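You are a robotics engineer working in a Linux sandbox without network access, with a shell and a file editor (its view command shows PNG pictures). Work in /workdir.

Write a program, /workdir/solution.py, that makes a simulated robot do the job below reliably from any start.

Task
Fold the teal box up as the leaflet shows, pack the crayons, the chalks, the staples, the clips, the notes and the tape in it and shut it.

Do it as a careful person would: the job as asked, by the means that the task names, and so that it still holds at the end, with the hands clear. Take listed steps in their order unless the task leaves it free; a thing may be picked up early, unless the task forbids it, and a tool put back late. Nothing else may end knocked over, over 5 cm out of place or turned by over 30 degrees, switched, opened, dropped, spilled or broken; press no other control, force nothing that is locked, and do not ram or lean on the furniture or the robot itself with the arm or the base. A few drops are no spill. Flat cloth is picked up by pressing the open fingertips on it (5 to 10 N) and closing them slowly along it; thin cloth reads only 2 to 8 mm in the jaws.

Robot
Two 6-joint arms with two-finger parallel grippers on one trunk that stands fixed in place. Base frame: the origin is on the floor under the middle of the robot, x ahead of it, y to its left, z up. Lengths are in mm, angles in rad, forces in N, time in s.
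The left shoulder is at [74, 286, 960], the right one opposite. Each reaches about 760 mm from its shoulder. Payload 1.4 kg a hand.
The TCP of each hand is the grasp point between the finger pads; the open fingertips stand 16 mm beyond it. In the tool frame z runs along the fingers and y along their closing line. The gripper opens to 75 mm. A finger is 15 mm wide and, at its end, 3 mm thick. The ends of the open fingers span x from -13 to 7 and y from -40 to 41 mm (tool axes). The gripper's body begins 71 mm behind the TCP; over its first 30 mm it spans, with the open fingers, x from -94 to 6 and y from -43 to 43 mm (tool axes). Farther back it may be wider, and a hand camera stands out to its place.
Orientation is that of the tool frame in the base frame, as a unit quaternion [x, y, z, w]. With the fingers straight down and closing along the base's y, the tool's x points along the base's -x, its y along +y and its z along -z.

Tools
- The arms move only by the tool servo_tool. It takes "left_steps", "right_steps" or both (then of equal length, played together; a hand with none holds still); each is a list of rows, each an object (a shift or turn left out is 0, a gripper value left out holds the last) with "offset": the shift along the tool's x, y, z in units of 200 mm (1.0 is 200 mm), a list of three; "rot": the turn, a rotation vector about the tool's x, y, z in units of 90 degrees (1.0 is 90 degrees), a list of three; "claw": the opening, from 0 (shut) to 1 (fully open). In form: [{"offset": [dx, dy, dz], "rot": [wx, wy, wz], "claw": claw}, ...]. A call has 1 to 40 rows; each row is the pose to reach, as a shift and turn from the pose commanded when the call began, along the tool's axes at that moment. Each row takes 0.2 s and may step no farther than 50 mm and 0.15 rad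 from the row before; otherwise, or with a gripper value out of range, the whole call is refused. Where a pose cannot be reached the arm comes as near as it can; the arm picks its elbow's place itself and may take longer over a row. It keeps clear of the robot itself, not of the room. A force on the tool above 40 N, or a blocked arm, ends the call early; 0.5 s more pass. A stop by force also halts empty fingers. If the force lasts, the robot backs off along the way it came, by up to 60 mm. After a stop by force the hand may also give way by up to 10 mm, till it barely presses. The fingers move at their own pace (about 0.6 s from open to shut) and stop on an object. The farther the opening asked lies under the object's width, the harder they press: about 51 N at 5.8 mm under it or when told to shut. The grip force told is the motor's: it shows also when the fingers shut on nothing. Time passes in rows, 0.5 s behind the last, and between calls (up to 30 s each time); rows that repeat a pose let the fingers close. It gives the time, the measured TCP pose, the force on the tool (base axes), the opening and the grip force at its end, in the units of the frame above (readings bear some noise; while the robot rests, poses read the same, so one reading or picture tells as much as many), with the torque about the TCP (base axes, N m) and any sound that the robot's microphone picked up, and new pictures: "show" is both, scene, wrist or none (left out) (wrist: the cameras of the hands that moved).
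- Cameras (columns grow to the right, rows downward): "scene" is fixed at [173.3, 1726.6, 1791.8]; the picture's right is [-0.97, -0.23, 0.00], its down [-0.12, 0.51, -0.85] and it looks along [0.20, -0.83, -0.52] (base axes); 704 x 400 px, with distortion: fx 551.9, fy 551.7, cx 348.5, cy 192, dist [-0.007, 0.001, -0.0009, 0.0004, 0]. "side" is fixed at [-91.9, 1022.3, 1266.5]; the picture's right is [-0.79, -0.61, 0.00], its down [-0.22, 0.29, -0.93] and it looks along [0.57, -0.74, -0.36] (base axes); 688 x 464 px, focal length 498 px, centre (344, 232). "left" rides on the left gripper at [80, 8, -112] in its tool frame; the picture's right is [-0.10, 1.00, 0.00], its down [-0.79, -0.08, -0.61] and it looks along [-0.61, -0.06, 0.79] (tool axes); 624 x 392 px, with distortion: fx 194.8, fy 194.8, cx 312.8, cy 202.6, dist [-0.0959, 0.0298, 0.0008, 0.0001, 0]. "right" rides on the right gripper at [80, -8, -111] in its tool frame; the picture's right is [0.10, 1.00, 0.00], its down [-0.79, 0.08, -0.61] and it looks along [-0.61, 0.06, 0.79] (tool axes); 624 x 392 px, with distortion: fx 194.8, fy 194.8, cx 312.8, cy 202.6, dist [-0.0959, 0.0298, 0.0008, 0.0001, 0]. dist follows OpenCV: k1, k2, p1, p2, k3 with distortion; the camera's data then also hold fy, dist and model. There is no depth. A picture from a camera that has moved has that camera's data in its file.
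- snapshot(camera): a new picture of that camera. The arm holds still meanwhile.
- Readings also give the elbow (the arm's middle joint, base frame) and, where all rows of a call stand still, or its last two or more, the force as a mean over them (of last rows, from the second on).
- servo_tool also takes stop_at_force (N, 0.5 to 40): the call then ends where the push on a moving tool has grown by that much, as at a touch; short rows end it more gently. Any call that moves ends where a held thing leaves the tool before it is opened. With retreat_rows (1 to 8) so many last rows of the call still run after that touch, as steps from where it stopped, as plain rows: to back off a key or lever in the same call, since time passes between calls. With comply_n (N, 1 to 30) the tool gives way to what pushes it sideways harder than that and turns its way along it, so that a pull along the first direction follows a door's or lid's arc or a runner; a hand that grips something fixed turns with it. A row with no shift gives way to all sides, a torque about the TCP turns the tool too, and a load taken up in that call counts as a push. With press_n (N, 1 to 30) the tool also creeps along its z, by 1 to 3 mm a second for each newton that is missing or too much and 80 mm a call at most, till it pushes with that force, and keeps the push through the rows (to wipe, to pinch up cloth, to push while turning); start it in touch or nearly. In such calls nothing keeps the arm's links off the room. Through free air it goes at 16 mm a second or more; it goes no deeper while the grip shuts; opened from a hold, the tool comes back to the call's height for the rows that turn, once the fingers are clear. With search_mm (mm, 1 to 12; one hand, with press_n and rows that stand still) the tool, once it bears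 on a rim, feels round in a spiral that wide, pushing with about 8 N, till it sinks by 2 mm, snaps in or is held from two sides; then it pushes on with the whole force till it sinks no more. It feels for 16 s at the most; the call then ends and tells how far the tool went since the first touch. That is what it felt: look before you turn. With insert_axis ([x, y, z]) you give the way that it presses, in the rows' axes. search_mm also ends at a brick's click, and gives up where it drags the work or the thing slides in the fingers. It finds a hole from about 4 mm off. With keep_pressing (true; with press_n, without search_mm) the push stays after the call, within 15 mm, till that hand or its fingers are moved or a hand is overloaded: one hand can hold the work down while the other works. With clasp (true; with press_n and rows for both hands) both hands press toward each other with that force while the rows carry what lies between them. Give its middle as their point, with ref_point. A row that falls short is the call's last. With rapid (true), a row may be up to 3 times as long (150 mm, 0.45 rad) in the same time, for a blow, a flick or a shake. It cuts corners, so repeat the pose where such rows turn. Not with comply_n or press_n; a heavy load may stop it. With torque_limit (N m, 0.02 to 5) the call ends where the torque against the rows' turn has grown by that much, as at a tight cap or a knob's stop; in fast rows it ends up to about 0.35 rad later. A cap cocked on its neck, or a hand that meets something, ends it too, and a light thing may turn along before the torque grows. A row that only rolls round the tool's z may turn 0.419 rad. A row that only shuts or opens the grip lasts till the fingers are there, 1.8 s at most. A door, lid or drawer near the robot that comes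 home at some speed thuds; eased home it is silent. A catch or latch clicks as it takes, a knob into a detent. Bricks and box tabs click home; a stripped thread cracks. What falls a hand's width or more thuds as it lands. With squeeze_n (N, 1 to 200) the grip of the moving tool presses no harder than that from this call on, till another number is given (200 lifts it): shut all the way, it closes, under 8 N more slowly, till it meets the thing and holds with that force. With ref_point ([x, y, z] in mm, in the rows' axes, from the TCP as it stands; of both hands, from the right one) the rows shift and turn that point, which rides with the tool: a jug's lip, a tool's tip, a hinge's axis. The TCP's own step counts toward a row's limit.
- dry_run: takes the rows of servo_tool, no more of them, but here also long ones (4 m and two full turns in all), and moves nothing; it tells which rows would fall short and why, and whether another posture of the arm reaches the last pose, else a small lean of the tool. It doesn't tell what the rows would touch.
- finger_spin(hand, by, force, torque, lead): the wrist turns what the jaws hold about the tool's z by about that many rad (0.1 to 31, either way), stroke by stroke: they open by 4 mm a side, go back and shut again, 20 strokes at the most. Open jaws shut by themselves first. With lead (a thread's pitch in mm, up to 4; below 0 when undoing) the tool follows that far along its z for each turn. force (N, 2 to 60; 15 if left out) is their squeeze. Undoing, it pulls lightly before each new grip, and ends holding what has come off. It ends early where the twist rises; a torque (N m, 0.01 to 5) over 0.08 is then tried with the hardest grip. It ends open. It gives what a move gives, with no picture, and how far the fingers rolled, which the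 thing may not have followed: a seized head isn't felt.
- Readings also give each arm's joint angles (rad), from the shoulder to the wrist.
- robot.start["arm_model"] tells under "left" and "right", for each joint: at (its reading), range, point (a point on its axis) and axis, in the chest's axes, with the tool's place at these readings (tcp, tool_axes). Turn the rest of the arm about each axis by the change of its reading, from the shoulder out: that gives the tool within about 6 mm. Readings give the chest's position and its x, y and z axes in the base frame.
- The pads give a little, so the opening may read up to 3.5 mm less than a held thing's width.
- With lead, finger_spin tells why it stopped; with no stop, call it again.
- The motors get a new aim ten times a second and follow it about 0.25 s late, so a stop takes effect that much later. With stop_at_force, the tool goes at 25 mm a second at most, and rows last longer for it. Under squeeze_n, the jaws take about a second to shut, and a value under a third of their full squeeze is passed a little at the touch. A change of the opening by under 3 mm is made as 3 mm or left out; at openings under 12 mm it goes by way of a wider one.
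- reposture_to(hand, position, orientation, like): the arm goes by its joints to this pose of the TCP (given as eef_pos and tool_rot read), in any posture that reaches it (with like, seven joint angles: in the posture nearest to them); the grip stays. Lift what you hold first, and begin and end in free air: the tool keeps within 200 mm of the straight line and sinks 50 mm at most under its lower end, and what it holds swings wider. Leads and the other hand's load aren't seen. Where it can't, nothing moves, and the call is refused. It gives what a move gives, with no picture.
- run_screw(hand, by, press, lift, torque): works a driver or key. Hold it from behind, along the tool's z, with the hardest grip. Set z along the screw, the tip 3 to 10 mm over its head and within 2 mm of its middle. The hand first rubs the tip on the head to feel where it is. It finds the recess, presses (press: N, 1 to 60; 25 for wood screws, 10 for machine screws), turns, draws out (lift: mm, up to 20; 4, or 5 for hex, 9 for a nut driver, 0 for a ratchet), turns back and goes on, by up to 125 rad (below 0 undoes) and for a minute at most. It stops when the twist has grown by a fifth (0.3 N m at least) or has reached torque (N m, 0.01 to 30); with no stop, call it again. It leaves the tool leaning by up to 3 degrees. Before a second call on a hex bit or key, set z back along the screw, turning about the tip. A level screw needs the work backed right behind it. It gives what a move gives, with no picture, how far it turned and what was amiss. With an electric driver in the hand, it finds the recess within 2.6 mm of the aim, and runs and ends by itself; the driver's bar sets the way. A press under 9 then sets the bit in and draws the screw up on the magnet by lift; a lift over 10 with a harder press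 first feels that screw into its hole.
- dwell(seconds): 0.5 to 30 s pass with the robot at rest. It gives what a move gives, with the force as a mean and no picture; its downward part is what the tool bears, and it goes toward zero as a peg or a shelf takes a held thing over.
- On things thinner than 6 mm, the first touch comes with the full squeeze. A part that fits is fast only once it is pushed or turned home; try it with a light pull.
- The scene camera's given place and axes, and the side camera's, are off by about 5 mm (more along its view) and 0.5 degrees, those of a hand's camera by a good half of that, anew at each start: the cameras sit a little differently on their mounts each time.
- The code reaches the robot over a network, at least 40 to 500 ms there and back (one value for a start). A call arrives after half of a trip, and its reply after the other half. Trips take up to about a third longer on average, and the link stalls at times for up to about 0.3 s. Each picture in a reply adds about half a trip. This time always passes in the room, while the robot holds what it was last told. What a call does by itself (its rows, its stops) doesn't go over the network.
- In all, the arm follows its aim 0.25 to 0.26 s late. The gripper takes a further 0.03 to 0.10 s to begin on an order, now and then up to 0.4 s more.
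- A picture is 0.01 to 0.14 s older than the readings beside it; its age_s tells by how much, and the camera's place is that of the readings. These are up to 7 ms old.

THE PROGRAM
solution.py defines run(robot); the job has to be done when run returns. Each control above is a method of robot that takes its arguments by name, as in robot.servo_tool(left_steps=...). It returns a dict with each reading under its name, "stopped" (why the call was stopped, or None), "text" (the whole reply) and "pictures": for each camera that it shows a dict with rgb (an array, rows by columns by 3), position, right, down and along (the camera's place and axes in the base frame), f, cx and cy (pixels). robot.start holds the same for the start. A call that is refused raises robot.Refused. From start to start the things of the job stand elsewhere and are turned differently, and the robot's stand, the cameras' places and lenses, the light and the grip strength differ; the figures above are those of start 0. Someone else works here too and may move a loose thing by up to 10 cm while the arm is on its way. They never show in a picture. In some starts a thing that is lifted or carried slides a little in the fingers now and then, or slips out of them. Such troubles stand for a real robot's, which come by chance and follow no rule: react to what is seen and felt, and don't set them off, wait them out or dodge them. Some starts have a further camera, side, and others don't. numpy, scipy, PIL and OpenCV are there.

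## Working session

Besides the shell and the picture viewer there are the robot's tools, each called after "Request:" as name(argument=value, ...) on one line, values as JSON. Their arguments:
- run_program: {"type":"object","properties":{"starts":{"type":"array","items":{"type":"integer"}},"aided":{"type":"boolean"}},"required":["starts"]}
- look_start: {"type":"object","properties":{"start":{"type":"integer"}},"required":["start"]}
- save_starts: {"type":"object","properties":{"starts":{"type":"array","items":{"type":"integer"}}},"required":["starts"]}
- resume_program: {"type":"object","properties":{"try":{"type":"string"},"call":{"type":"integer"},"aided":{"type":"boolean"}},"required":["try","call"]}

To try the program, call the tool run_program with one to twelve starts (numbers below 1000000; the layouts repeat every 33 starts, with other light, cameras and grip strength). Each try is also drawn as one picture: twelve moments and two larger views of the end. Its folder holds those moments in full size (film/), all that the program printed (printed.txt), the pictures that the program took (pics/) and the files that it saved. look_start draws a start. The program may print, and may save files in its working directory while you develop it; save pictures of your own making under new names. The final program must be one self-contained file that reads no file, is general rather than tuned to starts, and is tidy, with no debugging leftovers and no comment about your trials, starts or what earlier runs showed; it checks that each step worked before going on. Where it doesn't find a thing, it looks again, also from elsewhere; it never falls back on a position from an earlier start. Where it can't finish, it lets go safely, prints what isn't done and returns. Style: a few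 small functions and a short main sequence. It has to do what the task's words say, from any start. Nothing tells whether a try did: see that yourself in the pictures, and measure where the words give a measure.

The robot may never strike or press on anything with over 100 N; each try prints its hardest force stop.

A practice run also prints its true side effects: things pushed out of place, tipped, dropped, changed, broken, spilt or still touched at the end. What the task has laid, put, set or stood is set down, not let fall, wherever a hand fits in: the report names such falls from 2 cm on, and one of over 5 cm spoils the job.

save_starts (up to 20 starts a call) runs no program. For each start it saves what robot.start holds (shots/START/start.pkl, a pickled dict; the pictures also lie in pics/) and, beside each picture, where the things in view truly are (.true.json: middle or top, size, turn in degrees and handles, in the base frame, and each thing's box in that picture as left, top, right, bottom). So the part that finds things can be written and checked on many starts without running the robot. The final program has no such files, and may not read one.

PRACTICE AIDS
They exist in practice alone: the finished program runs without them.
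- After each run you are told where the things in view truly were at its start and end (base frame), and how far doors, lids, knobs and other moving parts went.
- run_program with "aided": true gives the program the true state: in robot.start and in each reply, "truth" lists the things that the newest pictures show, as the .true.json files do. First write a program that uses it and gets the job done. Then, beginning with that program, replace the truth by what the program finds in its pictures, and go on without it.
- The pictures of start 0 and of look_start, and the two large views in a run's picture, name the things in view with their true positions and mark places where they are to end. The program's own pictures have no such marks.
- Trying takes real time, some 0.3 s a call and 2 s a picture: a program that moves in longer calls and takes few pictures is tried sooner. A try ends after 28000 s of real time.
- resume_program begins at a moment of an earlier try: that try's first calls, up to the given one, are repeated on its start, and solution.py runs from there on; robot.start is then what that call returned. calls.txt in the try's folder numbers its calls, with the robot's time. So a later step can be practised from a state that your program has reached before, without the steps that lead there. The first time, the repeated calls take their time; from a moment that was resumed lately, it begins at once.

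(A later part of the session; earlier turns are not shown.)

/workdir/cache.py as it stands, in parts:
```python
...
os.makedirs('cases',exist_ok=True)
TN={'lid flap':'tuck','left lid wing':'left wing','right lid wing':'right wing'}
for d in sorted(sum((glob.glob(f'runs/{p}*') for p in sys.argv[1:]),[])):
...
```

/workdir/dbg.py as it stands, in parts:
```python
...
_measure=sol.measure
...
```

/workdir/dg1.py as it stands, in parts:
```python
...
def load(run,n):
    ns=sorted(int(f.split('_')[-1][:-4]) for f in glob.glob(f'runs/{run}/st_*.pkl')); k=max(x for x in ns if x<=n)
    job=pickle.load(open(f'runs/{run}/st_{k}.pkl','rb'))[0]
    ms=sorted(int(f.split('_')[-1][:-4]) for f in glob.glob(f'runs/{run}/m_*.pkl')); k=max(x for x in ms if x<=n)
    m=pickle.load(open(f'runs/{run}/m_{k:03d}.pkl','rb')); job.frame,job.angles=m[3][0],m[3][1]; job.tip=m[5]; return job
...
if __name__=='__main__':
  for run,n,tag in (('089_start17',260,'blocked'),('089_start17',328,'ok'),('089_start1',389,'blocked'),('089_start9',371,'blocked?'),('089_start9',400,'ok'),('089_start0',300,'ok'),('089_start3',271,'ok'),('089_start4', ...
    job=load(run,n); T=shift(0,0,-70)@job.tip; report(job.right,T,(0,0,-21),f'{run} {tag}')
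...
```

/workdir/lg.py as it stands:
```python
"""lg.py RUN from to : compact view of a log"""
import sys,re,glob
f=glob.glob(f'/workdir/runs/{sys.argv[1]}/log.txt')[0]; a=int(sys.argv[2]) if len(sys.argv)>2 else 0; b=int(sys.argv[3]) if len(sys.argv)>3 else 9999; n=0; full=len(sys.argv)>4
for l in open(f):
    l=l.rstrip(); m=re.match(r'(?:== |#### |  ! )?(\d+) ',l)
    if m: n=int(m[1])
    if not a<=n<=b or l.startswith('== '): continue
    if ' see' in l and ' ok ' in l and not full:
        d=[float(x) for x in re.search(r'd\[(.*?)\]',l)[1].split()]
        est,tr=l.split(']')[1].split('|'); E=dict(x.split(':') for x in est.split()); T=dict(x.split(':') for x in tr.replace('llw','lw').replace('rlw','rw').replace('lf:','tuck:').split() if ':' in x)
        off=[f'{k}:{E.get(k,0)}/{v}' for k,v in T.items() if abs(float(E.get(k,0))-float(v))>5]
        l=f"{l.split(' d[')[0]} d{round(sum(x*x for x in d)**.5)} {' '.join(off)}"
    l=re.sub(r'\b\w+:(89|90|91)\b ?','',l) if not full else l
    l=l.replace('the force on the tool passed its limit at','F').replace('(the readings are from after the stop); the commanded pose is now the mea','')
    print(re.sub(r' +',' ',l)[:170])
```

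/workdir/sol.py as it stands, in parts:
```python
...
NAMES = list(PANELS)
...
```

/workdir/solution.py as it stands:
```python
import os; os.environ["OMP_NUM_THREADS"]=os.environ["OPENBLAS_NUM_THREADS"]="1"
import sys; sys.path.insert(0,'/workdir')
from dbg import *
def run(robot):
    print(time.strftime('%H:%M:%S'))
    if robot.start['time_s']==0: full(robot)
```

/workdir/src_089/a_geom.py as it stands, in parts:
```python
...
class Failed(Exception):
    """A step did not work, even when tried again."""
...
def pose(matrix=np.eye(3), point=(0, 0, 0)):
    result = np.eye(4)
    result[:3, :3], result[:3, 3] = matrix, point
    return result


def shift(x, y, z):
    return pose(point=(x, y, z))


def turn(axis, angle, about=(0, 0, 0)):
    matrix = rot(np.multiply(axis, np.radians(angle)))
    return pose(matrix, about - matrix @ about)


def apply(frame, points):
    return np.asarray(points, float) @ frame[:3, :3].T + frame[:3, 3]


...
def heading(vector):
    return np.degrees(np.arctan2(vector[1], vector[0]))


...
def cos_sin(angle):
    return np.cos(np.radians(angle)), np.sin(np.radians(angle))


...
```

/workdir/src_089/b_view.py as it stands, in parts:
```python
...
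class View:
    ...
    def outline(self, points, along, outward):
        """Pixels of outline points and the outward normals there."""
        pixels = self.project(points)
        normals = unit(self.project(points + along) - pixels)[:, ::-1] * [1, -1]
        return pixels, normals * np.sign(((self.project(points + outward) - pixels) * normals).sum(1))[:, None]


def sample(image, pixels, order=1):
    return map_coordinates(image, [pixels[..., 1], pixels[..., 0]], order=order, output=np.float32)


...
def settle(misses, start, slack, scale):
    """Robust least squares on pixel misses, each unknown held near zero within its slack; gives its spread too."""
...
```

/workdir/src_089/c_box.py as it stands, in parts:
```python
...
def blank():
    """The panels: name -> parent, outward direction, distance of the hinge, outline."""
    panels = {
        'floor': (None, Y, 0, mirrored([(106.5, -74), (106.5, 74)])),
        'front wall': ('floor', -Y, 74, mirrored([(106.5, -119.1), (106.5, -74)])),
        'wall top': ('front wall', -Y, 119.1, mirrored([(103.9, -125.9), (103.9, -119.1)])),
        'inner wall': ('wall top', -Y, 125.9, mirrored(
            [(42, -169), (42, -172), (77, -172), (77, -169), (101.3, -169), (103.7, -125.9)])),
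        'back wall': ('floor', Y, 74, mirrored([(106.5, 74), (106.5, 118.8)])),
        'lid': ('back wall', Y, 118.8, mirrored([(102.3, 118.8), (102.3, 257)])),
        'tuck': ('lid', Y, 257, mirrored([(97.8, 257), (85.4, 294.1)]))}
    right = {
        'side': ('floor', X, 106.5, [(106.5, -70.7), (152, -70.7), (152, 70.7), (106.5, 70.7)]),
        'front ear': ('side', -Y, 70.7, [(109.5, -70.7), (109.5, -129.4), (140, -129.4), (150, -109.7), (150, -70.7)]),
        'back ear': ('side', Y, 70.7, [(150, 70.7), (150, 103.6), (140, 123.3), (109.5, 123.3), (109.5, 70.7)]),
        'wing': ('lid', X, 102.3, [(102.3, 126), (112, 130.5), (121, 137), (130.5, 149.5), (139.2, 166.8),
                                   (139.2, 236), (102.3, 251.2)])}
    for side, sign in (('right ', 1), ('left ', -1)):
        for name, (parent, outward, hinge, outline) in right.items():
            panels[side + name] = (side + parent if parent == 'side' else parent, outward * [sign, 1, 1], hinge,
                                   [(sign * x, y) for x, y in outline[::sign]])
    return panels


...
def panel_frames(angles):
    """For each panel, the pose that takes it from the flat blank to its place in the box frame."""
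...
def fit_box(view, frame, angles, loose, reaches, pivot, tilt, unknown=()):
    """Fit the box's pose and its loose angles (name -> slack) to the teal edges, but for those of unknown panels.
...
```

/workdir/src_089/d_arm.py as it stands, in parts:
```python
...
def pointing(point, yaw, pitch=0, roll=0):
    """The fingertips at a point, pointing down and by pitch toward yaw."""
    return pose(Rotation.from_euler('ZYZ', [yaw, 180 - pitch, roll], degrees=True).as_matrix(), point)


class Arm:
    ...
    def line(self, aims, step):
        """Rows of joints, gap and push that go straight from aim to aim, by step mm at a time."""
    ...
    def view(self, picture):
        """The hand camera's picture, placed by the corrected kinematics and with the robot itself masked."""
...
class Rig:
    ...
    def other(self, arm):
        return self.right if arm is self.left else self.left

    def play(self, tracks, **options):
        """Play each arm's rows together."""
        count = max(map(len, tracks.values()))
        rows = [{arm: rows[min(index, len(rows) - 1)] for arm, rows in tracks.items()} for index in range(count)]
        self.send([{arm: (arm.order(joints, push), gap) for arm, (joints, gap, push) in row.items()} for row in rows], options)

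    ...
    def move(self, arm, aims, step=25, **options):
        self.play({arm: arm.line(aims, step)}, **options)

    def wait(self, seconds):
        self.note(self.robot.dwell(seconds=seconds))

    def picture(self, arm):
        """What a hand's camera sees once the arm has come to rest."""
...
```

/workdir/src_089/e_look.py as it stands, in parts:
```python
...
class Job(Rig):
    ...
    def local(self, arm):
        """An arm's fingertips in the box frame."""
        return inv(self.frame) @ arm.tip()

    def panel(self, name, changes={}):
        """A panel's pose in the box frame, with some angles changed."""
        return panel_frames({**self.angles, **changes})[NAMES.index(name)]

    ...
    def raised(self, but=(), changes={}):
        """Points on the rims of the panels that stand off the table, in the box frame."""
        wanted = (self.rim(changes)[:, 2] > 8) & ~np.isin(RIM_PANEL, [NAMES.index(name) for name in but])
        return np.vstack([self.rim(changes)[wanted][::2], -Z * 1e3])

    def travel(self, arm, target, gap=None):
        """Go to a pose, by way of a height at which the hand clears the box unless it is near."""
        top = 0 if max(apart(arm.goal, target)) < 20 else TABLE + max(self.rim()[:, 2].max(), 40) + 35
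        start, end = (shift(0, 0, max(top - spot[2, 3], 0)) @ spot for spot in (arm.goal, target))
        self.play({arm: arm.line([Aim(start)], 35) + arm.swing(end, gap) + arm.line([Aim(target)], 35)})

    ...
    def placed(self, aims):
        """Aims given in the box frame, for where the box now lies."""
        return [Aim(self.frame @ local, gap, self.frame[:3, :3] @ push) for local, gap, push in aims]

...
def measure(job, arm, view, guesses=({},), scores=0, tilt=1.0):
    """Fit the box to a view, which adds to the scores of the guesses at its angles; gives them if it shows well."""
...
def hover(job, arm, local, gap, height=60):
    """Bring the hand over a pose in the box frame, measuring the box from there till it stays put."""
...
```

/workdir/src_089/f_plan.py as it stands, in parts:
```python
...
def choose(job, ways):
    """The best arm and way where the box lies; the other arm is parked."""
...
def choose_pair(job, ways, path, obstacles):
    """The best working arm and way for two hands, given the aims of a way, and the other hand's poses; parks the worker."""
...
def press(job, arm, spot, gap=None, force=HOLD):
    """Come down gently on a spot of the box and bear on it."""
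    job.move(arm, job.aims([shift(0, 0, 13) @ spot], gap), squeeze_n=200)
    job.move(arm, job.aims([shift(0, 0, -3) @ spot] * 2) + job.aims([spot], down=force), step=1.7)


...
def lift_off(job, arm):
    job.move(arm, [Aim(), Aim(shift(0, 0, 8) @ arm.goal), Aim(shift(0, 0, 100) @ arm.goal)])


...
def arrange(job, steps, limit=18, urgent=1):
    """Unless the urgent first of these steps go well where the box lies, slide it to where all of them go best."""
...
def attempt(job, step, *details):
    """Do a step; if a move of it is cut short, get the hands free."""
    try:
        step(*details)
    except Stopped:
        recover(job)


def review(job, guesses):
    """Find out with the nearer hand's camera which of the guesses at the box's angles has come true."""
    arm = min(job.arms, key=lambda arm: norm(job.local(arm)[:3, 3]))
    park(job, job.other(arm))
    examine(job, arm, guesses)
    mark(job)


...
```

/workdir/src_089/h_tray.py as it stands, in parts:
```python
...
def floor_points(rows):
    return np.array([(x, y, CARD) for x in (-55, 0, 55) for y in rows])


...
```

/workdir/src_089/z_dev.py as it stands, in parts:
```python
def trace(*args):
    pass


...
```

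View /workdir/v/c.png

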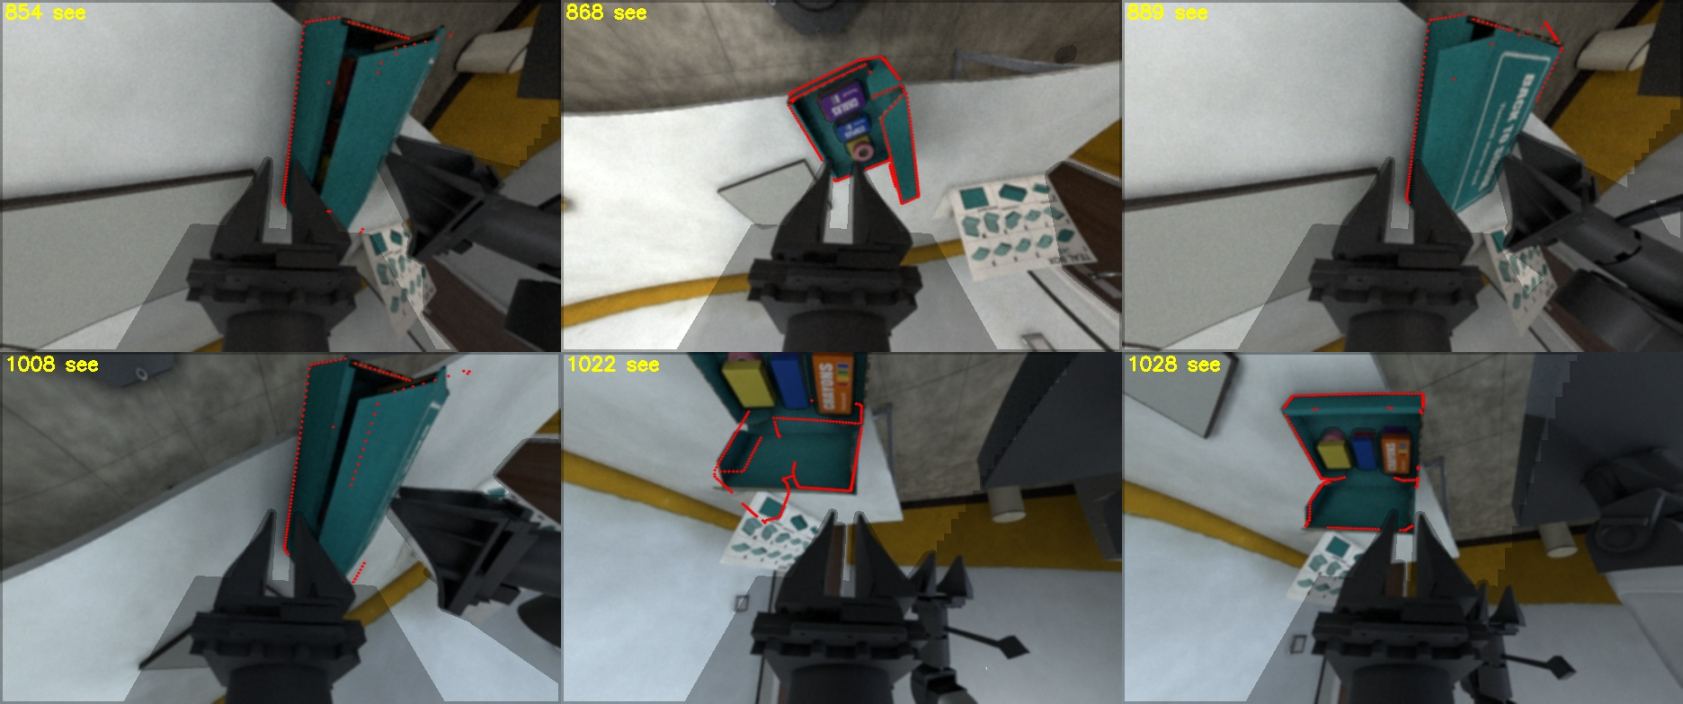

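```bash
cd /workdir; export OMP_NUM_THREADS=1 OPENBLAS_NUM_THREADS=1; cat > t2.py <<'E'
from mis import *
import dg1,time
def lid_seen(view,frame,angles,pivot):
    frame=fit_box(view,frame,angles,{},(12,6,3),pivot,1,['lid'])[0]
    lids=np.arange(48,86.); edge=np.array([(x,294.1,0) for x in range(-80,81,5)]); out=[]
    for lid in lids:
        tuck=inv(view.pose)@frame@panel_frames({**angles,'lid':lid})[NAMES.index('tuck')]
        px,n=view.outline(apply(tuck,edge),tuck[:3,0],tuck[:3,1])
        ok=sample(view.clear,px,0)>0
        a,b=sample(view.tint,px-2.5*n)[ok],sample(view.tint,px+2.5*n)[ok]
        out.append(((a-b)/(abs(a)+abs(b)+5)).mean())
    return lids,np.array(out),frame
for run,n in (('089_start3',854),('089_start3',889),('089_start9',1008),('089_start9',1046),('089_start9',1078)):
    v,before,r,T,tip=load(run,n); ang={**r[1],'lid':66,'back wall':90,'tuck':T['lid flap']['now']}
    t=time.time(); lids,sc,fr=lid_seen(v,before,ang,(inv(before)@tip)[:3,3]); print(run,n,'true',T['lid']['now'],'est',lids[sc.argmax()],round(sc.max(),2),(inv(before)@fr)[:3,3],time.time()-t); print((sc*100).astype(int))
E
python3 t2.py
cat > t3.py <<'E'
from mis import *
import dg1,time,sol
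sol.trace=lambda *a:None
job=dg1.load('089_start3',868)
def guesses(tuck):
    return ([{'lid':lid,'back wall':wall,'tuck':tuck} for lid in range(24,61,6) for wall in range(30,73,6)]+[{'lid':lid,'back wall':88,'tuck':90} for lid in (74,80,86,92)])
for run,ns,tuck in (('083_start15',(755,758,761,764,767,770,773),64),('089_start3',(868,871,874),66),('089_start9',(1022,1025,1028,1031,1060,1063,1092,1095),58)):
  for n in ns:
    v,before,r,T,tip=load(run,n); G=guesses(tuck); job.frame=before; job.angles={**r[1],**G[len(G)//2]}; job.misfit=np.zeros(len(NAMES))
    class A: 
        def tip(s): return tip
    t=time.time(); tot=_measure(job,A(),v,G,0) if 0 else __import__('dbg')._measure(job,A(),v,G,0)
    print(run,n,'true',[round(T[k]['now']) for k in ('lid','back wall','lid flap')],'BAD' if tot is None else ([round(job.angles[k]) for k in G[0]],np.sort(tot)[::-1][:3],tot[-4:],tot[:-4].max()),round(time.time()-t,1))
E
python3 t3.py
```

```text
089_start3 854 true 65.4 est 67.0 0.83 [-1.8 -0.9  1.8] 0.19541335105895996
[  0  -2   0 -38 -54 -16  -2   0   2   3   2   3   3   2   3   2   3   5  30  82  64 -12 -34 -64 -67 -27  -3  -3  -5  -4  -2   0   2   2   2   2   2   2]
089_start3 889 true 81.1 est 62.0 0.21 [-2.4  1.1  0.2] 0.19057297706604004
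[-16  -9  -3  -2   0 -29 -19  -3  17 -32  -7   3 -17   2  20  -5  -7   7   0  -1   0   0   1   0   0   0   0   0   0   0  -1   0   4  13  19  15   6   3]
089_start9 1008 true 67.5 est 69.0 0.68 [-5.4 -0.5 -1. ] 0.1864924430847168
[  0   1   0   0 -21 -27 -13  -4  -1  -1   0   2   1   2   2   0   2   0   0   3  34  68  17 -51 -46 -13  -1  -2  -4  -2   0   1   2   2   2   3   3   4]
089_start9 1046 true 83.7 est 84.0 0.27 [-6.8  0.6 -0.7] 0.1319892406463623
[ -5  -2  -1   0   0   0   0 -27 -10  14  -6 -23   4  -5  -8   4  17 -20   3   5  -1  -2  -1   0   0   0   1   1   0   0   0   0   0   3  14  26  26  16]
089_start9 1078 true 84.4 est 83.0 0.26 [-5.4  0.3 -0.3] 0.18855929374694824
[ -4  -1   0   0   0   1   0 -26 -11  16 -11 -19   7 -10  -6   7  13 -19   5   4  -1  -2   0   0   0   0   1   0   0   1   0   0   0   6  19  26  19  11]
083_start15 755 true [92, 87, 88] ([94, 84, 90], array([94.8, 83.5, 61.2]), array([25.4, 61.2, 94.8, 83.5]), np.float64(-35.55)) 2.5
083_start15 758 true [92, 87, 88] ([90, 88, 90], array([80.2, 72.2, 53.9]), array([14.6, 53.9, 80.2, 72.2]), np.float64(5.5)) 2.4
083_start15 761 true [92, 87, 88] ([80, 95, 90], array([  6.8,   3.6, -35.2]), array([-44.9,   6.8, -35.2,   3.6]), np.float64(-198.39999999999998)) 2.3
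083_start15 764 true [92, 87, 88] ([94, 84, 90], array([-26.5, -37.4, -61.6]), array([-67.1, -61.6, -37.4, -26.5]), np.float64(-74.1)) 2.5
083_start15 767 true [92, 87, 88] BAD 5.4
083_start15 770 true [92, 87, 88] ([92, 86, 90], array([75.9, 70.2, 57. ]), array([22.2, 57. , 70.2, 75.9]), np.float64(-7.399999999999999)) 2.4
083_start15 773 true [92, 87, 88] ([96, 81, 90], array([93.8, 90.8, 61.1]), array([51.4, 61.1, 90.8, 93.8]), np.float64(-2.950000000000003)) 2.6
089_start3 868 true [48, 89, 64] ([47, 52, 62], array([218.2, 170.2, 159.5]), array([ 9.1, 19. , 34.5, 34.9]), np.float64(218.2)) 2.6
089_start3 871 true [48, 89, 64] ([31, 67, 65], array([39.2, 21. , 17.6]), array([-250.8, -239.8, -214.7, -232.4]), np.float64(39.2)) 2.4
089_start3 874 true [48, 89, 64] ([43, 56, 63], array([172.6, 170.3, 148.6]), array([-144.6, -133.7, -108.3,  -96.1]), np.float64(172.55)) 2.5
089_start9 1022 true [50, 90, 54] BAD 5.7
089_start9 1025 true [50, 90, 54] ([52, 48, 58], array([60.8, 58. , 53.5]), array([-152.9, -142.2, -118.7, -116.1]), np.float64(60.8)) 2.1
089_start9 1028 true [50, 90, 54] ([42, 58, 58], array([111.7, 110.5, 107.5]), array([-61. , -51.8,  -6.8,  -8.2]), np.float64(111.65)) 2.3
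089_start9 1031 true [50, 90, 54] ([48, 53, 58], array([51.8, 50.9, 46.9]), array([-159.9, -142.9, -115.2, -111.4]), np.float64(51.849999999999994)) 2.0
089_start9 1060 true [51, 90, 54] ([49, 52, 58], array([46.1, 45.7, 44.9]), array([-163. , -146.2, -121. , -117.5]), np.float64(46.15)) 2.3
089_start9 1063 true [51, 90, 54] BAD 5.3
089_start9 1092 true [51, 90, 54] BAD 5.3
089_start9 1095 true [51, 90, 54] BAD 5.4
```

```bash
cd /workdir; cat > src/j_lid.py <<'E'
# ---------------------------------------------------------------- the lid

# One hand is hooked over the lid's hinge: its leading fingertip lies on the lid, the other behind the back wall.
AJAR, HOOK_LEAN, LID_HINGE = 67, 33, np.array([0, 74, 46.3])
# The angles of the back wall and the lid, the fingertip's reach from the lid's hinge, and its push forward and down.
RISING = [(60, 4, 82, 2, -0.3), (75, 6, 68, 3.2, 2), (88, 8, 54, 4.4, 4), (90, 15, 52, 5.5, 4)]


def on_lid(job, hand, wall, lid, reach, forward=0, down=0):
    """The aim at which the hook touches the lid at these angles; while the lid leans back, the finger meets its edge."""
    hand = turn(X, 0.85 * max(lid - AJAR, 0)) @ hand
    span, frame = hand[:3, 1] * np.sign(hand[1, 1]), job.panel('lid', {'back wall': wall, 'lid': lid})
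    slope = max(np.arctan2(-hand[:3, 2] @ frame[:3, 2], -hand[:3, 2] @ frame[:3, 1]) + 0.2, 0)
    tip = apply(frame, [0, 253 - (134 - reach) * np.cos(slope), (reach - 134) * np.sin(slope)])
    gap = min((reach * cos_sin(max(lid, AJAR))[1] + 5) / span[1], JAWS) * np.interp(wall, (45, 75), (0, 1))
    return Aim(shift(*tip + span * gap / 2) @ hand, gap, (0, -forward, -down))


def lid_path(job, hand):
    """The aims that bring the back wall up and start the lid on its way over."""
    wall, lid = job.angles['back wall'], job.angles['lid']
    rows = [(row[0], max(row[1], lid), *row[2:]) for row in RISING if row[0] > wall + 10 or row[0] == 90]
    reach = np.interp(wall + lid, (60, 90), (82, 52))
    return [on_lid(job, hand, *row) for row in [(wall - 8, lid, reach), (wall + 8, lid + 1, reach, 0.5, -0.5), *rows]]


def felt_lid(job, arm):
    """The lid's angle and the hook's reach, going by where the leading fingertip is."""
    _, y, z = min((apply(job.local(arm), side * Y * arm.opening / 2) - LID_HINGE for side in (1, -1)), key=lambda tip: tip[1])
    return heading([z, -y]) + 1.5, np.hypot(y, z)


def at_front(jaws, y, z, back=0, down=0, gap=45):
    """The aim with the upper fingertip at a point before the box, the lower one 17 mm farther out."""
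    up = jaws[:3, 1] * np.sign(jaws[2, 1])
    return Aim(shift(*[0, y, z] - up * gap / 2) @ pose(jaws[:3, :3]), gap, (0, back, -down))


def lid_ways(job):
    """Hooks for one hand; the other first holds the front wall in its jaws and then pushes the tuck."""
    hands = [turn(Y, tilt) @ pointing((0, 0, 0), -90, HOOK_LEAN, roll) for tilt in (-15, 0, 15) for roll in (-90, 90)]
    poses = np.array([[on_lid(job, hand, *row).pose for row in ((25, 0, 82), (75, 6, 68), (90, 90, 52), (90, AJAR, 52))]
                      for hand in hands])
    fronts = [[at_front(pointing((0, 0, 0), 90, lean, roll) @ turn(Y, tilt), y, z, gap=gap).pose
               for y, z, lean, gap in ((-71, 48, 58, 15), (-105, 95, 68, 45), (-59, 56, 68, 45))]
              for tilt in (-20, -10, 0, 10, 20) for roll in (-90, 90)]
    return Ways(hands, poses, 60 * abs(poses[:, 0, 0, 2]) ** 2, floor_points([-60, 50]), np.array(fronts), 12)


def lower_lid(job, arm, hand, grip):
    """Bring the lid over till it is nearly ajar while the other hand holds the front wall; gives the hook's aims."""
    def hook(lid, forward, down):
        return job.placed([on_lid(job, hand, 90, lid, reach, forward, down)])

    holder = job.other(arm)
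    hover(job, holder, grip, 15)
    press(job, holder, grip, 15, 14)
    leaving = job.aims([grip, shift(0, -8, 5) @ grip, shift(0, -40, 8) @ grip])
    job.move(holder, [Aim(None, None, job.frame[:3, :3] @ [0, 6, -15])], step=3)
    job.travel(arm, job.frame @ lid_path(job, hand)[0].pose @ shift(0, 0, -60), 0)
    measure(job, arm, job.picture(arm))
    job.move(arm, job.placed(lid_path(job, hand)), step=10)
    lid, reach = max(job.angles['lid'], 15), 52
    for down in (6.5, 9, 11):
        trace(job, arm, f'hook {np.round(felt_lid(job, arm))}')
        if felt_lid(job, arm)[1] > 60:
            job.move(arm, hook(lid, 5.5, down), step=5)
    reach = np.clip(felt_lid(job, arm)[1], 44, 64)
    force = (310 if lid < 30 else 150) / reach
    job.move(arm, [hook(angle, *np.multiply(force, cos_sin(angle)))[0] for angle in np.linspace(lid + 8, AJAR - 6, 5)], step=8)
    trace(job, arm, f'hook {np.round(felt_lid(job, arm))} {(arm.tip() - arm.goal)[:3, 3] @ job.frame[:3, :3]}')
    job.move(holder, leaving, step=15)
    return hook


def see_tuck(job, arm):
    """Find the tuck's edge against the dark inside: the box's frame as this arm sees it, and the lid's angle or None."""
    view, angles = job.picture(arm), {**job.angles, 'back wall': 90, 'lid': AJAR}
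    frame = fit_box(view, job.frame, angles, {}, (16, 8, 4), job.local(arm)[:3, 3], 1, ['lid'])[0]

    def contrast(lid):
        tuck = inv(view.pose) @ frame @ job.panel('tuck', {'back wall': 90, 'lid': lid})
        pixels, normals = view.outline(apply(tuck, [(x, 294, 0) for x in range(-80, 81, 5)]), tuck[:3, 0], tuck[:3, 1])
        inner, outer = (sample(view.tint, pixels + step * normals) for step in (-2.5, 2.5))
        return np.average((inner - outer) / (abs(inner) + abs(outer) + 5), weights=sample(view.clear, pixels, 0) + 0.01)

    lid = max(range(45, 78), key=contrast)
    trace(job, arm, f'edge {lid} {contrast(lid):.2f} {(inv(job.frame) @ frame)[:3, 3]}')
    return frame, lid if contrast(lid) > 0.35 else None


def push_tuck(job, arm, hook, jaws, frame, lid):
    """Bend the tuck in with the other hand's upper fingertip and lower it behind the front wall; tells whether it is in."""
    def both(fronts, *hooked):
        aims = [Aim(frame @ local, gap, frame[:3, :3] @ push) for local, gap, push in (at_front(jaws, *row) for row in fronts)]
        job.play({pusher: pusher.line(aims, 3), **({arm: arm.line(hook(*hooked), 2.5)} if hooked else {})})
        trace(job, pusher, f'tuck {(pusher.tip() - pusher.goal)[:3, 3] @ frame[:3, :3]} {np.round(felt_lid(job, arm))}')
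        return (pusher.tip() - pusher.goal)[:3, 3] @ frame[:3, :3]

    pusher, felt = job.other(arm), felt_lid(job, arm)[0]
    _, y, z = apply(job.panel('tuck', {'back wall': 90, 'lid': lid}), [0, 283, 0])
    height = min(z - 6, 73)
    both([(y - 10, z + 1), (y, z, 2, 0.5)])
    both([((y - 58) / 2, (z + height) / 2, 6, 1), (-58, height, 11, 1)], felt + max(AJAR - lid, 0), 7, 4.5)
    lag = both([(-58, 60, 11, 3)], felt + 75 - lid, 8, 8)
    inside = lag[1] > -9 and lag[2] < 9
    if inside:
        both([(-60, 56, 9, 1)], felt + 80 - lid, 7, 11)
    both([(-63, 57, 3), (-82, 62)], *((felt + 82 - lid, 4, 11) if inside else (felt + AJAR - lid, 2, 3)))
    return inside


def tuck_in(job, arm, hook, jaws):
    """Set the lid just ajar by eye and push the tuck in; tells whether that worked."""
    pusher, aimed = job.other(arm), AJAR - 6
    for _ in range(6):
        job.move(pusher, job.placed([at_front(jaws, -105, 95)]), step=15)
        frame, lid = see_tuck(job, pusher)
        lid = lid or felt_lid(job, arm)[0]
        if 60 <= lid <= 71 and push_tuck(job, arm, hook, jaws, frame, lid):
            return True
        aimed = aimed + AJAR - 1 - lid if not 60 <= lid <= 71 else AJAR - 8
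        job.move(arm, hook(aimed, 2.4, 4.4), step=4)
    return False


def close_once(job):
    """Lower the lid and tuck it in; then press it home and keep it so while its creases settle."""
    obstacles = job.raised(FLAP, {'back wall': 90, 'lid': 55})
    arm, hand, (grip, jaws, _) = choose_pair(job, lid_ways(job), lambda hand: lid_path(job, hand), obstacles)
    hook = lower_lid(job, arm, hand, grip)
    inside = tuck_in(job, arm, hook, jaws)
    job.move(job.other(arm), job.placed([at_front(jaws, -115, 80), at_front(jaws, -125, 130)]), step=15)
    if inside:
        job.move(arm, hook(88, 3, 22) + hook(94, 3, 22) * 4, step=3)
        job.wait(20)
        trace(job, arm, 'home')
    job.move(arm, [Aim(), Aim(shift(0, 0, 8) @ arm.goal), Aim(shift(0, 25, 160) @ arm.goal)], step=10)


def press_lid(job):
    """Press a lid whose tuck is in down on its front part, and keep it so while its creases settle."""
    spots = np.array([pointing([0, -40, 48], yaw, pitch) for yaw in range(0, 360, 30) for pitch in (5, 20)])
    arm, spot = choose(job, Ways(spots, spots[:, None], 60 * (1 + spots[:, 2, 2]), floor_points([-60, 50]), down=14))
    hover(job, arm, spot, 0, 110)
    job.move(arm, job.aims([shift(0, 0, 40) @ spot]) + job.aims([shift(0, 0, 12) @ spot], down=3), step=5)
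    press(job, arm, spot, 0, 14)
    job.wait(30)
    lift_off(job, arm)


def shut_lid(job):
    """Shut the lid, and see that it stays down."""
    for _ in range(5):
        if job.angles['lid'] + job.angles['back wall'] > 150:
            attempt(job, press_lid, job)
        else:
            arrange(job, [lid_ways(job)], 35)
            attempt(job, close_once, job)
        job.wait(10)
        tuck = min(job.angles['tuck'], 70) - 4
        review(job, [{'lid': lid, 'back wall': wall, 'tuck': tuck} for lid in range(6, 61, 6) for wall in range(30, 73, 6)]
               + [{'lid': lid, 'back wall': 88, 'tuck': 90} for lid in (74, 80, 86, 92)])
        if job.angles['lid'] + job.angles['back wall'] > 172:
            return
    raise Failed('the lid would not stay shut')
E
cat mock.py mockall.py; grep -n "begin\|st_" runs/082_start15/solution.py | head; cat runs/082_start15/printed.txt | cut -c1-200 | tail -22; sed -n '705,735p' runs/082_start15/calls.txt | cut -c1-120; ls runs/082_start15/st_*
```

```text
"""kinematic stand-in for smoke tests"""
from dbg import *
import dv,copy
class Mock:
    class Refused(Exception): pass
    def __init__(s,n,state=None):
        s.start=pickle.load(open(f'/workdir/shots/{n}/start.pkl','rb')); s.A={h:Arm(s.start,h) for h in ('left','right')}
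        b=dv.truth(n)['teal box']; s.B=on_table(*b['centre'][:2],b['yaw']); s.ang={k:0 for k in NAMES}; s.start['truth']=list(dv.truth(n).values()); s.rows=0; s.rays=None
    def reply(s,pics={}):
        r={'text':'','stopped':None,'pictures':pics}
        for h,a in s.A.items():
            r.update({h+'_joint angles':np.insert(a.read,2,0),h+'_opening':a.opening,h+'_wrist_force':[0,0,0],h+'_torque':[0,0,0],h+'_gripper_force':0,h+'_eef_pos':a.command[:3,3],h+'_tool_rot':Rotation.from_matrix(a.command[:3,:3]).as_quat()})
        return r
    def servo_tool(s,left_steps=None,right_steps=None,**k):
        for h,R in (('left',left_steps),('right',right_steps)):
            if not R: continue
            a=s.A[h]; assert len(R)<=40; P=a.command; s.rows+=len(R)
            for r in R:
                T=a.command@pose(rot(np.array(r['rot'])*np.pi/2),np.array(r['offset'])*200); d,g=apart(P,T); assert d<=50 and g<=8.59,(d,g); assert 0<=r['claw']<=1; P=T; q=a.solve((P@shift(0,0,16))[None])[0][0]; a.read=np.clip(a.read,q-STICTION,q+STICTION)
            a.command=P; a.opening=max(R[-1]['claw']*75,getattr(s,'width',2.5))
        return s.reply()
    def sync(s,job):
        s.job=job; s.B=job.frame; s.ang=dict(job.angles); s.A={a.name:copy.deepcopy(a) for a in job.arms}
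    def reposture_to(s,**k): return s.reply()
    def dwell(s,seconds): return s.reply()
    def snapshot(s,camera):
        p=dict(s.start['pictures'][camera])
        if camera in s.A:
            a=s.A[camera]; T=a.tip()@a.mount; p.update(position=T[:3,3],right=T[:3,0],down=T[:3,1],along=T[:3,2])
        v=View(p); H,W=v.teal.shape; px=np.mgrid[:H:2,:W:2].reshape(2,-1).T[:,::-1]
        d,t=cast(inv(v.pose)@s.B@panel_frames(s.ang),v.rays(px)); im=np.where(t[:,None],[25,85,85],np.where(d[:,None]<1e8,[60,45,30],110)).reshape(H//2,W//2,3)
        p['rgb']=cv2.resize(im.astype(np.uint8),(W,H),interpolation=cv2.INTER_NEAREST); return {'text':'','stopped':None,'pictures':{camera:p}}
def oracle(job,arm,guesses=({},),patient=True):
    job.travel(arm,viewpoint(job,arm,guesses,[]))
    if 'lid' in guesses[0]: job.angles.update({'lid':90,'back wall':88,'tuck':90})
    for k in list(guesses[0])[:1]:
        if k=='lid': break
        a=job.angles[k]; job.angles[k]=78 if 'ear' in k else 45 if k in('back wall','lid') else 32 if k=='front wall' else 22 if a<8 else 65 if a<50 else 94
        if 'side' in k and job.angles[k]>80:
            for e in ('front','back'): job.angles[k.split()[0]+f' {e} ear']=-44
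def fast():
    import dbg
    sol.measure=dbg.measure=lambda *a,**k:np.zeros(1); sol.examine=oracle; TRACE[0]=0; sol.Rig.picture=lambda s,a:None; sol.mark=dbg.mark=lambda *a:None
    sol.is_packed=lambda *a:True; sol.sight=lambda j,a,n,g:[j.travel(a,j.things[n]@shift(0,0,60)@g,75),setattr(j.robot.rb,'width',THINGS[n].size[1]-1)]; put=sol.put; sol.put=lambda j,*a:[put(j,*a),setattr(j.robot.rb,'width',2.5)]
if __name__=='__main__':
    fast()
    import solution,os; os.makedirs('/tmp/m',exist_ok=True); os.chdir('/tmp/m'); m=Mock(int(sys.argv[1])); solution.run(m); print('rows',m.rows)
"""planner check on layouts with the kinematic mock"""
from mock import *
import mock,io,contextlib,os
fast()
def prep(n):
    m=Mock(n); job=begin(m); job.frame=m.B; T=dv.truth(n)
    job.things={k:shift(*T[k]['centre'][:2],BOARD)@turn(Z,T[k]['yaw']) for k in THINGS if k in T}
    job.board=np.mean([f[:3,3] for f in job.things.values()],0); o=T.get('order board') or {'centre':np.mean([T[k]['centre'] for k in THINGS if k in T],0),'yaw':T['crayons']['yaw']}; v=View(m.start['pictures']['scene'])
    try: e=EDGES[n]
    except: map_table(job,[v]); e=job.edge
    stub_map(job,e,(*o['centre'][:2],o['yaw']),(e+345,380))
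    return m,job
EDGES={4:188,9:340,14:145,28:285,30:330,29:288,3:305,1:250}
if __name__=='__main__':
  os.makedirs('/tmp/m',exist_ok=True); os.chdir('/tmp/m')
  for n in map(int,sys.argv[1:]):
    m,job=prep(n); T0=time.process_time(); out=[f'{n} e{job.edge:.0f} {place_of(job.frame).round()}']
    def tr(j,a,tag,*k):
        if tag.startswith('choose hold'): 
            w=tag.split(); out.append(f'{a.name[0].upper()}{w[-7]}({w[-5]},{w[-3]},{w[-1]})')
        elif tag=='drawn': out.append('drawn')
        elif tag.startswith('choose way'): pass
        elif tag.startswith('choose'): out.append(a.name[0]+tag.split()[1])
        elif tag.startswith('arrange'): out.append('>'+','.join(tag.split('[')[1].replace(']','').replace('.','').split())+'='+','.join(tag.split('[')[2].split(']')[0].replace('.','').split())+'x'*tag.split('hops')[1].count('),')+f'@{time.process_time()-T0:.0f}')
    sol.trace=tr; sol.is_shut=lambda *a:True
    rk=sol.rock_in
    def rock(j,*a): j.clicks=2; rk(j,*a); j.robot.rb.width=2.5
    sol.rock_in=rock
    for st in (fold_sides,fold_front,lock_wall,fold_back,pack_all,shut_lid):
        pickle.dump(job,open(f'/tmp/m/job_{n}_{st.__name__}.pkl','wb')); out.append('|'); m.width=8.7 if st is lock_wall else 2.5; t0=time.process_time()
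        try: st(job)
        except Exception as e:
            import traceback; out.append(traceback.format_exc()[-600:]); break
    sol.rock_in=rk
    print(*out,'rows',m.rows,flush=True)
4:    job=begin(robot,('065_start15',555)); rb=job.robot; TRACE[0]=0; VERB[0]=0
694 set [-2.2 -1.3  2.7] r [57.8  0.1  9.1] F [0.2 1.3 6.3] o 49.6 
== 698 
   right choose 2
   locate tape 0.3 [ 641. -222.   62.] [0.3]
703 touch [-2.9  0.  -1.1] r [ 346.4 -189.8   11.7] F [-4.1 -1.5  8.2] o 66.7 
711 set [-2.1 -1.   1.1] r [57.9  3.  27.1] F [-0.2 -2.3  4.7] o 42.8 
== 715 
   left choose 19
   right choose hold [  3.1 -70.5  27.6] [-0.3  0.9 -0.4] hands 92 walls 12 room 0.40
726 half [0.4 3.9 5.2] l [ 0.4 37.5 69.5] F [-0.5  3.6  8.8] o 69.8 wt:87 fw:91 iw:92 lid:67 lf:70 bw:91 lbe:90 rbe:90 box 364,47,741 -16 t0
728 iron [-0.4  3.4  3.8] [ -0.2 -21.7 -52.7] l [-0.4 37.  68.1] F [ 0.   7.7 14.6] o 69.8 wt:89 fw:90 iw:90 lid:67 lf:70 bw:91 lbe:90 rbe:90 box 364,47,741 -16 t0
730 gone r [   2.4 -121.6   80.1] F [ 1.8  0.2 -0.8] o 48.0 lid:68 bw:91 lf:68 wt:89 fw:89 iw:90 lbe:90 rbe:90 box 364,46,741 -16 t0
== 730 
732 ready r [  2.6 -91.4  65.6] F [-0.8 -1.1  2. ] o 48.0 lid:68 lf:68 wt:89 fw:89 iw:90 bw:91 lbe:90 rbe:90 box 364,46,741 -16 t0
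734 [-76.  77.   0.   0.] [-0.4 -0.6  0. ] W [-0.4  2.8  2.9] r [  2.7 -85.   55. ] F [-1.3 -1.4  1.3] o 48.0 wt:89 lid:69 lf:73 fw:89 iw:90 bw:91 lbe:90 rbe:90 box 364,46,741 -16 t0
736 [-71.  73.   3.   1.] [1.  1.7 0. ] W [-0.7  1.8  3. ] r [  4.1 -78.   51. ] F [-0.5 -3.   2.6] o 48.0 wt:89 fw:89 lid:69 lf:90 iw:90 bw:91 lbe:90 rbe:90 box 364,46,741 -16 t0
738 [-66.  70.   6.   0.] [1.8 3.3 4.6] W [-1.   1.2  2.8] r [  4.9 -70.9  52.6] F [-2.9 -6.5  2. ] o 48.0 wt:89 fw:89 lf:105 iw:90 lid:69 bw:91 lbe:90 rbe:90 box 364,46,741 -16 t0
740 [-60.  69.   8.   0.] [ 1.4 -0.8 -1.3] W [-0.9  0.3  3.2] r [  4.5 -69.1  44.8] F [-2.3 -9.7  2.3] o 48.0 wt:89 fw:89 iw:90 lid:69 lf:110 bw:91 lbe:90 rbe:90 box 364,46,741 -16 t0
742 [-58  66  12   1] [ 0.8 -1.7 -6.1] W [-0.7 -0.8  3.3] r [  3.9 -68.2  37.5] F [ -1.4 -12.9   1. ] o 48.4 wt:89 fw:90 iw:90 lid:69 lf:113 bw:91 lbe:93 rbe:93 box 364,46,741 -16 t0
744 [-58  58  12   3] [ 1.6 -1.  -7.9] W [-0.6 -0.6  3.2] r [  4.7 -67.5  27.7] F [ -2.5 -13.    6.1] o 48.0 fw:89 iw:90 wt:89 lid:68 lf:99 bw:91 lbe:100 rbe:100 box 364,46,741 -16 t0
746 [-58  50  12   6] [ 2.3 -1.7 -1.5] W [-0.6 -0.6  3.2] r [  5.4 -68.2  26.1] F [ -1.1 -15.7   9.9] o 47.7 fw:89 iw:90 wt:89 lid:68 lf:96 bw:91 lbe:106 rbe:106 box 364,46,741 -16 t0
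== 746 
705 1522.1 s servo_tool
706 1526.4 s servo_tool
707 1527.7 s dwell
708 1527.9 s snapshot
709 1530.4 s servo_tool
710 1532.6 s servo_tool
711 1535.3 s servo_tool
712 1538.5 s servo_tool
713 1541.9 s servo_tool
714 1543.2 s dwell
715 1543.6 s snapshot
716 1548.2 s servo_tool
717 1552.2 s servo_tool
718 1553.5 s dwell
719 1553.8 s snapshot
720 1556.5 s servo_tool
721 1557.7 s servo_tool
722 1560.6 s servo_tool
723 1561.8 s servo_tool
724 1564.9 s servo_tool
725 1572.2 s servo_tool
726 1572.6 s snapshot
727 1574.2 s servo_tool
728 1574.5 s snapshot
729 1578.3 s servo_tool
730 1578.6 s snapshot
731 1580.2 s servo_tool
732 1580.5 s snapshot
733 1582.5 s servo_tool
734 1582.9 s snapshot
735 1584.6 s servo_tool
runs/082_start15/st_599.pkl
runs/082_start15/st_627.pkl
runs/082_start15/st_647.pkl
runs/082_start15/st_664.pkl
runs/082_start15/st_681.pkl
runs/082_start15/st_698.pkl
runs/082_start15/st_715.pkl
runs/082_start15/st_730.pkl
runs/082_start15/st_746.pkl
```

```bash
cd /workdir; python3 - <<'E'
import re,collections
for run in ('089_start3','089_start9'):
    L=[l.split() for l in open(f'runs/{run}/calls.txt') if l[0].isdigit()]
    t=[float(l[1]) for l in L]; c=collections.defaultdict(list)
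    n=838 if '3' in run[-1] else 993
    for i in range(1,n): c[(L[i-1][3],L[i][3])].append(t[i]-t[i-1])
    print(run,t[n]); [print('  ',k,len(v),round(sum(v)),round(sum(v)/len(v),1)) for k,v in c.items()]
    print(open(f'runs/{run}/printed.txt').read()[:300])
E
python3 lg.py 089_start5 755 800 | cut -c1-170; python3 lg.py 089_start3 0 838 | grep -c see; python3 lg.py 089_start3 0 300 | cut -c1-120 | head -120
```

```text
089_start3 2222.8
   ('servo_tool', 'dwell') 168 295 1.8
   ('dwell', 'snapshot') 168 71 0.4
   ('snapshot', 'servo_tool') 211 961 4.6
   ('servo_tool', 'servo_tool') 243 848 3.5
   ('servo_tool', 'snapshot') 44 18 0.4
   ('servo_tool', 'reposture_to') 1 1 1.1
   ('reposture_to', 'reposture_to') 1 1 1.1
   ('reposture_to', 'servo_tool') 1 2 2.4
04:15:29
get_beari:46 fold_side:174 fold_fron:267 lock_wall:310 fold_back:703 pack_all:838 4568s stops 1 BAD 2
#### 970 recover

089_start9 2402.8
   ('servo_tool', 'dwell') 199 286 1.4
   ('dwell', 'snapshot') 199 40 0.2
   ('snapshot', 'servo_tool') 246 1060 4.3
   ('servo_tool', 'servo_tool') 297 980 3.3
   ('servo_tool', 'snapshot') 48 10 0.2
   ('servo_tool', 'reposture_to') 1 1 0.9
   ('reposture_to', 'reposture_to') 1 1 0.9
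   ('reposture_to', 'servo_tool') 1 3 3.3
04:16:35
get_beari:46 fold_side:248 fold_fron:367 lock_wall:435 fold_back:783 pack_all:993 5006s stops 1 BAD 13
#### 1145 recover

755 seel ok 0.91/0.03 d2 
 left choose 5
758 seel ok 0.66/0.01 d7 
763 tip l [100. 76.7 62.3] F [ 0.8 -0.1 9.2] o 2.1 rbe:88 rlw:103 bw:76 iw:93 wt:86 box 439,364,814 -155 t76
768 seel ok 0.81/0.03 d9 
 evidence 28 by 146
771 seel ok 0.80/0.03 d3 
 evidence 28 by 212
#### 771 pack_all
 left arrange 1000 -> [376. 129. -35.] [15. 17. 2. 26. 4. 17. 2.] hops [(np.int32(0), 11)]
774 seel ok 0.81/0.02 d6 
781 seel ok 0.87/0.02 d6 
#### 781 pack crayons
 right choose 20
 locate crayons 1.8 [ 518. -230. 150.] [1.8]
788 touch [-3.7 -2.2 -3.3] r [ 327.8 -221.9 7.9] F [-1.5 -0.7 6. ] o 72.0 llw:103 wt:86 iw:93 lbe:82 box 383,130,741 -36 t0
793 seer ok 0.76/0.00 d5 
797 set [-3.6 -1.9 1.2] r [-63.6 12.1 9.2] F [ 1.1 -1.8 4.5] o 47.6 lbe:82 iw:93 wt:86 bw:28 box 383,132,741 -37 t0
144
#### 0 get_bearings
3 seel ok 0.91/0.02 d8 
6 seel ok 0.91/0.01 d5 
9 seel ok 0.89/0.01 d8 
12 seel ok 0.87/0.02 d3 
16 seer ok 0.81/0.01 d17 
19 seer ok 0.81/0.01 d18 
22 seer ok 0.89/0.01 d10 
25 seer ok 0.79/0.01 d5 
 locate crayons 1.9 [ 634. -284. 13.] [1.9 2.1 2.3 2.4 2.5]
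 locate clips 1.6 [ 510. -222. 13.] [1.6 1.9 2. 2.6 5.1]
 locate notes 1.4 [ 599. -106. 104.] [1.4 1.5 1.5 1.7 4.4]
 locate chalks 2.9 [ 530. -307. 12.] [2.9 3.2 3.4 5.3 5.9]
 locate staples 2.9 [ 615. -199. 13.] [2.9 2.9 2.9 3.2]
 locate tape 0.7 [ 490. -138. 120.] [0.7 0.7 1. 1.4 1.5]
#### 46 fold_sides
#### 46 crease left side
 left choose 0
 left choose way -1 0
49 seel ok 0.77/0.01 d3 
56 pry 0.3 -5 l [-122.1 -17.8 19.4] F [-5.8 -3.4 21.6] o 40.7 ls:53 box 466,231,741 -101 t0
61 seel ok 0.84/0.02 d1 
 evidence 24 by 25
64 seel ok 0.85/0.01 d5 
 evidence 24 by 34
 left choose 0
 left choose way -1 0
67 seel ok 0.76/0.01 d5 
72 fold 26 117 50 33 l [-90.8 -15.7 13.9] F [-1.7 -1.7 22.8] o 28.1 ls:124 box 467,229,741 -100 t0
77 seel ok 0.88/0.02 d4 
 evidence 68 by 70
80 seel ok 0.89/0.01 d3 
 evidence 68 by 145
#### 80 crease left side
#### 80 crease left side
 left choose 0
 left choose way -1 0
83 seel ok 0.99/0.00 d2 
88 fold 37 132 50 29 l [-76.2 -15.8 12.9] F [-1.8 -1.6 22.6] o 25.2 ls:136 lfe:-3 lbe:-3 box 467,228,741 -100 t0
91 flat l [-76.8 -16. 11.4] F [-3.8 -0.3 22.3] o 5.0 ls:151 lfe:-45 lbe:-45 box 467,227,741 -100 t0
97 seel ok 0.89/0.02 d3 
 evidence 90 by 56
100 seel ok 0.86/0.02 d3 
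 evidence 94 by 141
 left choose 0
 left choose way -1 0
103 seel ok 0.97/0.01 d2 
108 fold 51 132 42 37 l [-64.1 -16.1 12.2] F [-1. -2.2 25.1] o 31.0 ls:142 lfe:-23 lbe:-24 box 467,227,741 -100 t0
111 flat l [-58.5 -16.7 9.3] F [-3.1 -0.1 26.9] o 14.0 ls:163 lfe:-79 lbe:-79 box 467,226,741 -100 t0
117 seel ok 0.88/0.01 d3 
 evidence 100 by 68
120 seel ok 0.89/0.01 d1 
 evidence 100 by 154
#### 120 crease right side
 left choose 0
 left choose way 1 0
123 seel ok 0.88/0.01 d2 
130 pry 0.2 -5 l [120.9 -16.9 19.5] F [ 4.9 -2.6 21.2] o 40.3 rs:52 box 467,222,741 -100 t0
135 seel ok 0.84/0.03 d2 
 evidence 32 by 15
138 seel ok 0.91/0.02 d3 
 evidence 32 by 20
 left choose 0
 left choose way 1 0
141 seel ok 0.81/0.02 d3 
146 fold 28 117 48 34 l [ 86.2 -16.3 13.7] F [ 0.3 -3.3 24.4] o 29.5 rs:123 ls:97 box 469,224,741 -101 t0
151 seel ok 0.93/0.03 d3 
 evidence 66 by 70
154 seel ok 0.96/0.01 d1 
 evidence 66 by 141
#### 154 crease right side
 left choose 0
 left choose way 1 0
157 seel ok 0.91/0.01 d2 
162 fold 38 132 50 30 l [ 75.9 -19.6 12.9] F [ 1.5 -3.3 23. ] o 25.2 rs:136 rfe:-4 rbe:-4 ls:97 box 469,224,741 -101 t0
165 flat l [ 74.5 -19.2 11. ] F [ 4.3 -2.1 20.9] o 5.4 rs:154 rfe:-52 rbe:-52 ls:97 box 470,225,741 -101 t0
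171 seel ok 0.95/0.02 d3 
 evidence 94 by 58
174 seel ok 0.94/0.02 d1 
 evidence 94 by 113
#### 174 fold_front
#### 174 fold_ear left front ear
 left choose hold [55. 42. 3.] cost 60 hands 28 walls 1 own 6
178 seer ok 0.93/0.01 d3 
184 seel ok 0.89/0.01 d5 
186 ear 180 [-0.5 0.4 -0.8] [ 0.9 0.1 -0.5] l [-80.2 -33.9 27.9] F [-0.4 -2.6 -0. ] o 0.0 lfe:147 rs:92 ls:86 rbe:-32 bo
192 seer ok 0.92/0.01 d8 lfe:66/80
 evidence 66 by 6
195 seer ok 0.94/0.01 d3 lfe:66/80
 evidence 66 by 1
198 seer ok 0.95/0.01 d1 lfe:66/80
 evidence 66 by 5
201 seer ok 0.94/0.02 d1 lfe:66/80
 evidence 66 by 6
204 seer ok 0.94/0.01 d1 lfe:66/80
 evidence 66 by 9
207 seer ok 0.89/0.01 d2 lfe:70/80
 evidence 70 by 15
#### 207 fold_ear right front ear
 left arrange 172 -> [375. 75. -42.] [5.] hops [(np.int32(0), 8)]
211 seel ok 0.85/0.02 d6 lfe:70/80
218 seel ok 0.81/0.03 d7 lfe:71/80
 right choose hold [-55. 42. 3.] cost 9 hands 40 walls 26 own 2
221 seel ok 0.87/0.01 d3 lfe:71/80
227 seer ok 0.96/0.02 d10 lfe:71/80
229 ear 340 [ 0.4 0.3 -0.8] [-0.9 0.4 -0.3] r [ 81.9 -35.4 24.3] F [ 0.5 -2.5 0.7] o 0.0 rfe:146 rs:82 ls:86 lbe:-45 lfe
235 seel ok 0.85/0.01 d8 rfe:73/79
 evidence 71 by 4
238 seel ok 0.94/0.01 d2 
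 evidence 83 by 3
241 seel ok 0.99/0.01 d3 
 evidence 79 by 28
#### 241 raise_wall front wall
 left arrange 398 -> [ 423. 287. -177.] [0. 6.] hops [(np.int32(0), 10)]
244 seel ok 0.95/0.01 d5 
251 seel ok 0.93/0.01 d4 
 left choose 1
254 seel ok 0.93/0.01 d8 
259 tip l [112. -72.7 30.9] F [1.3 2.4 6.7] o 2.2 rs:84 rfe:86 fw:70 wt:1 rbe:-32 bw:-1 lfe:86 box 407,347,811 -175 t70
264 seel ok 0.94/0.01 d2 
```

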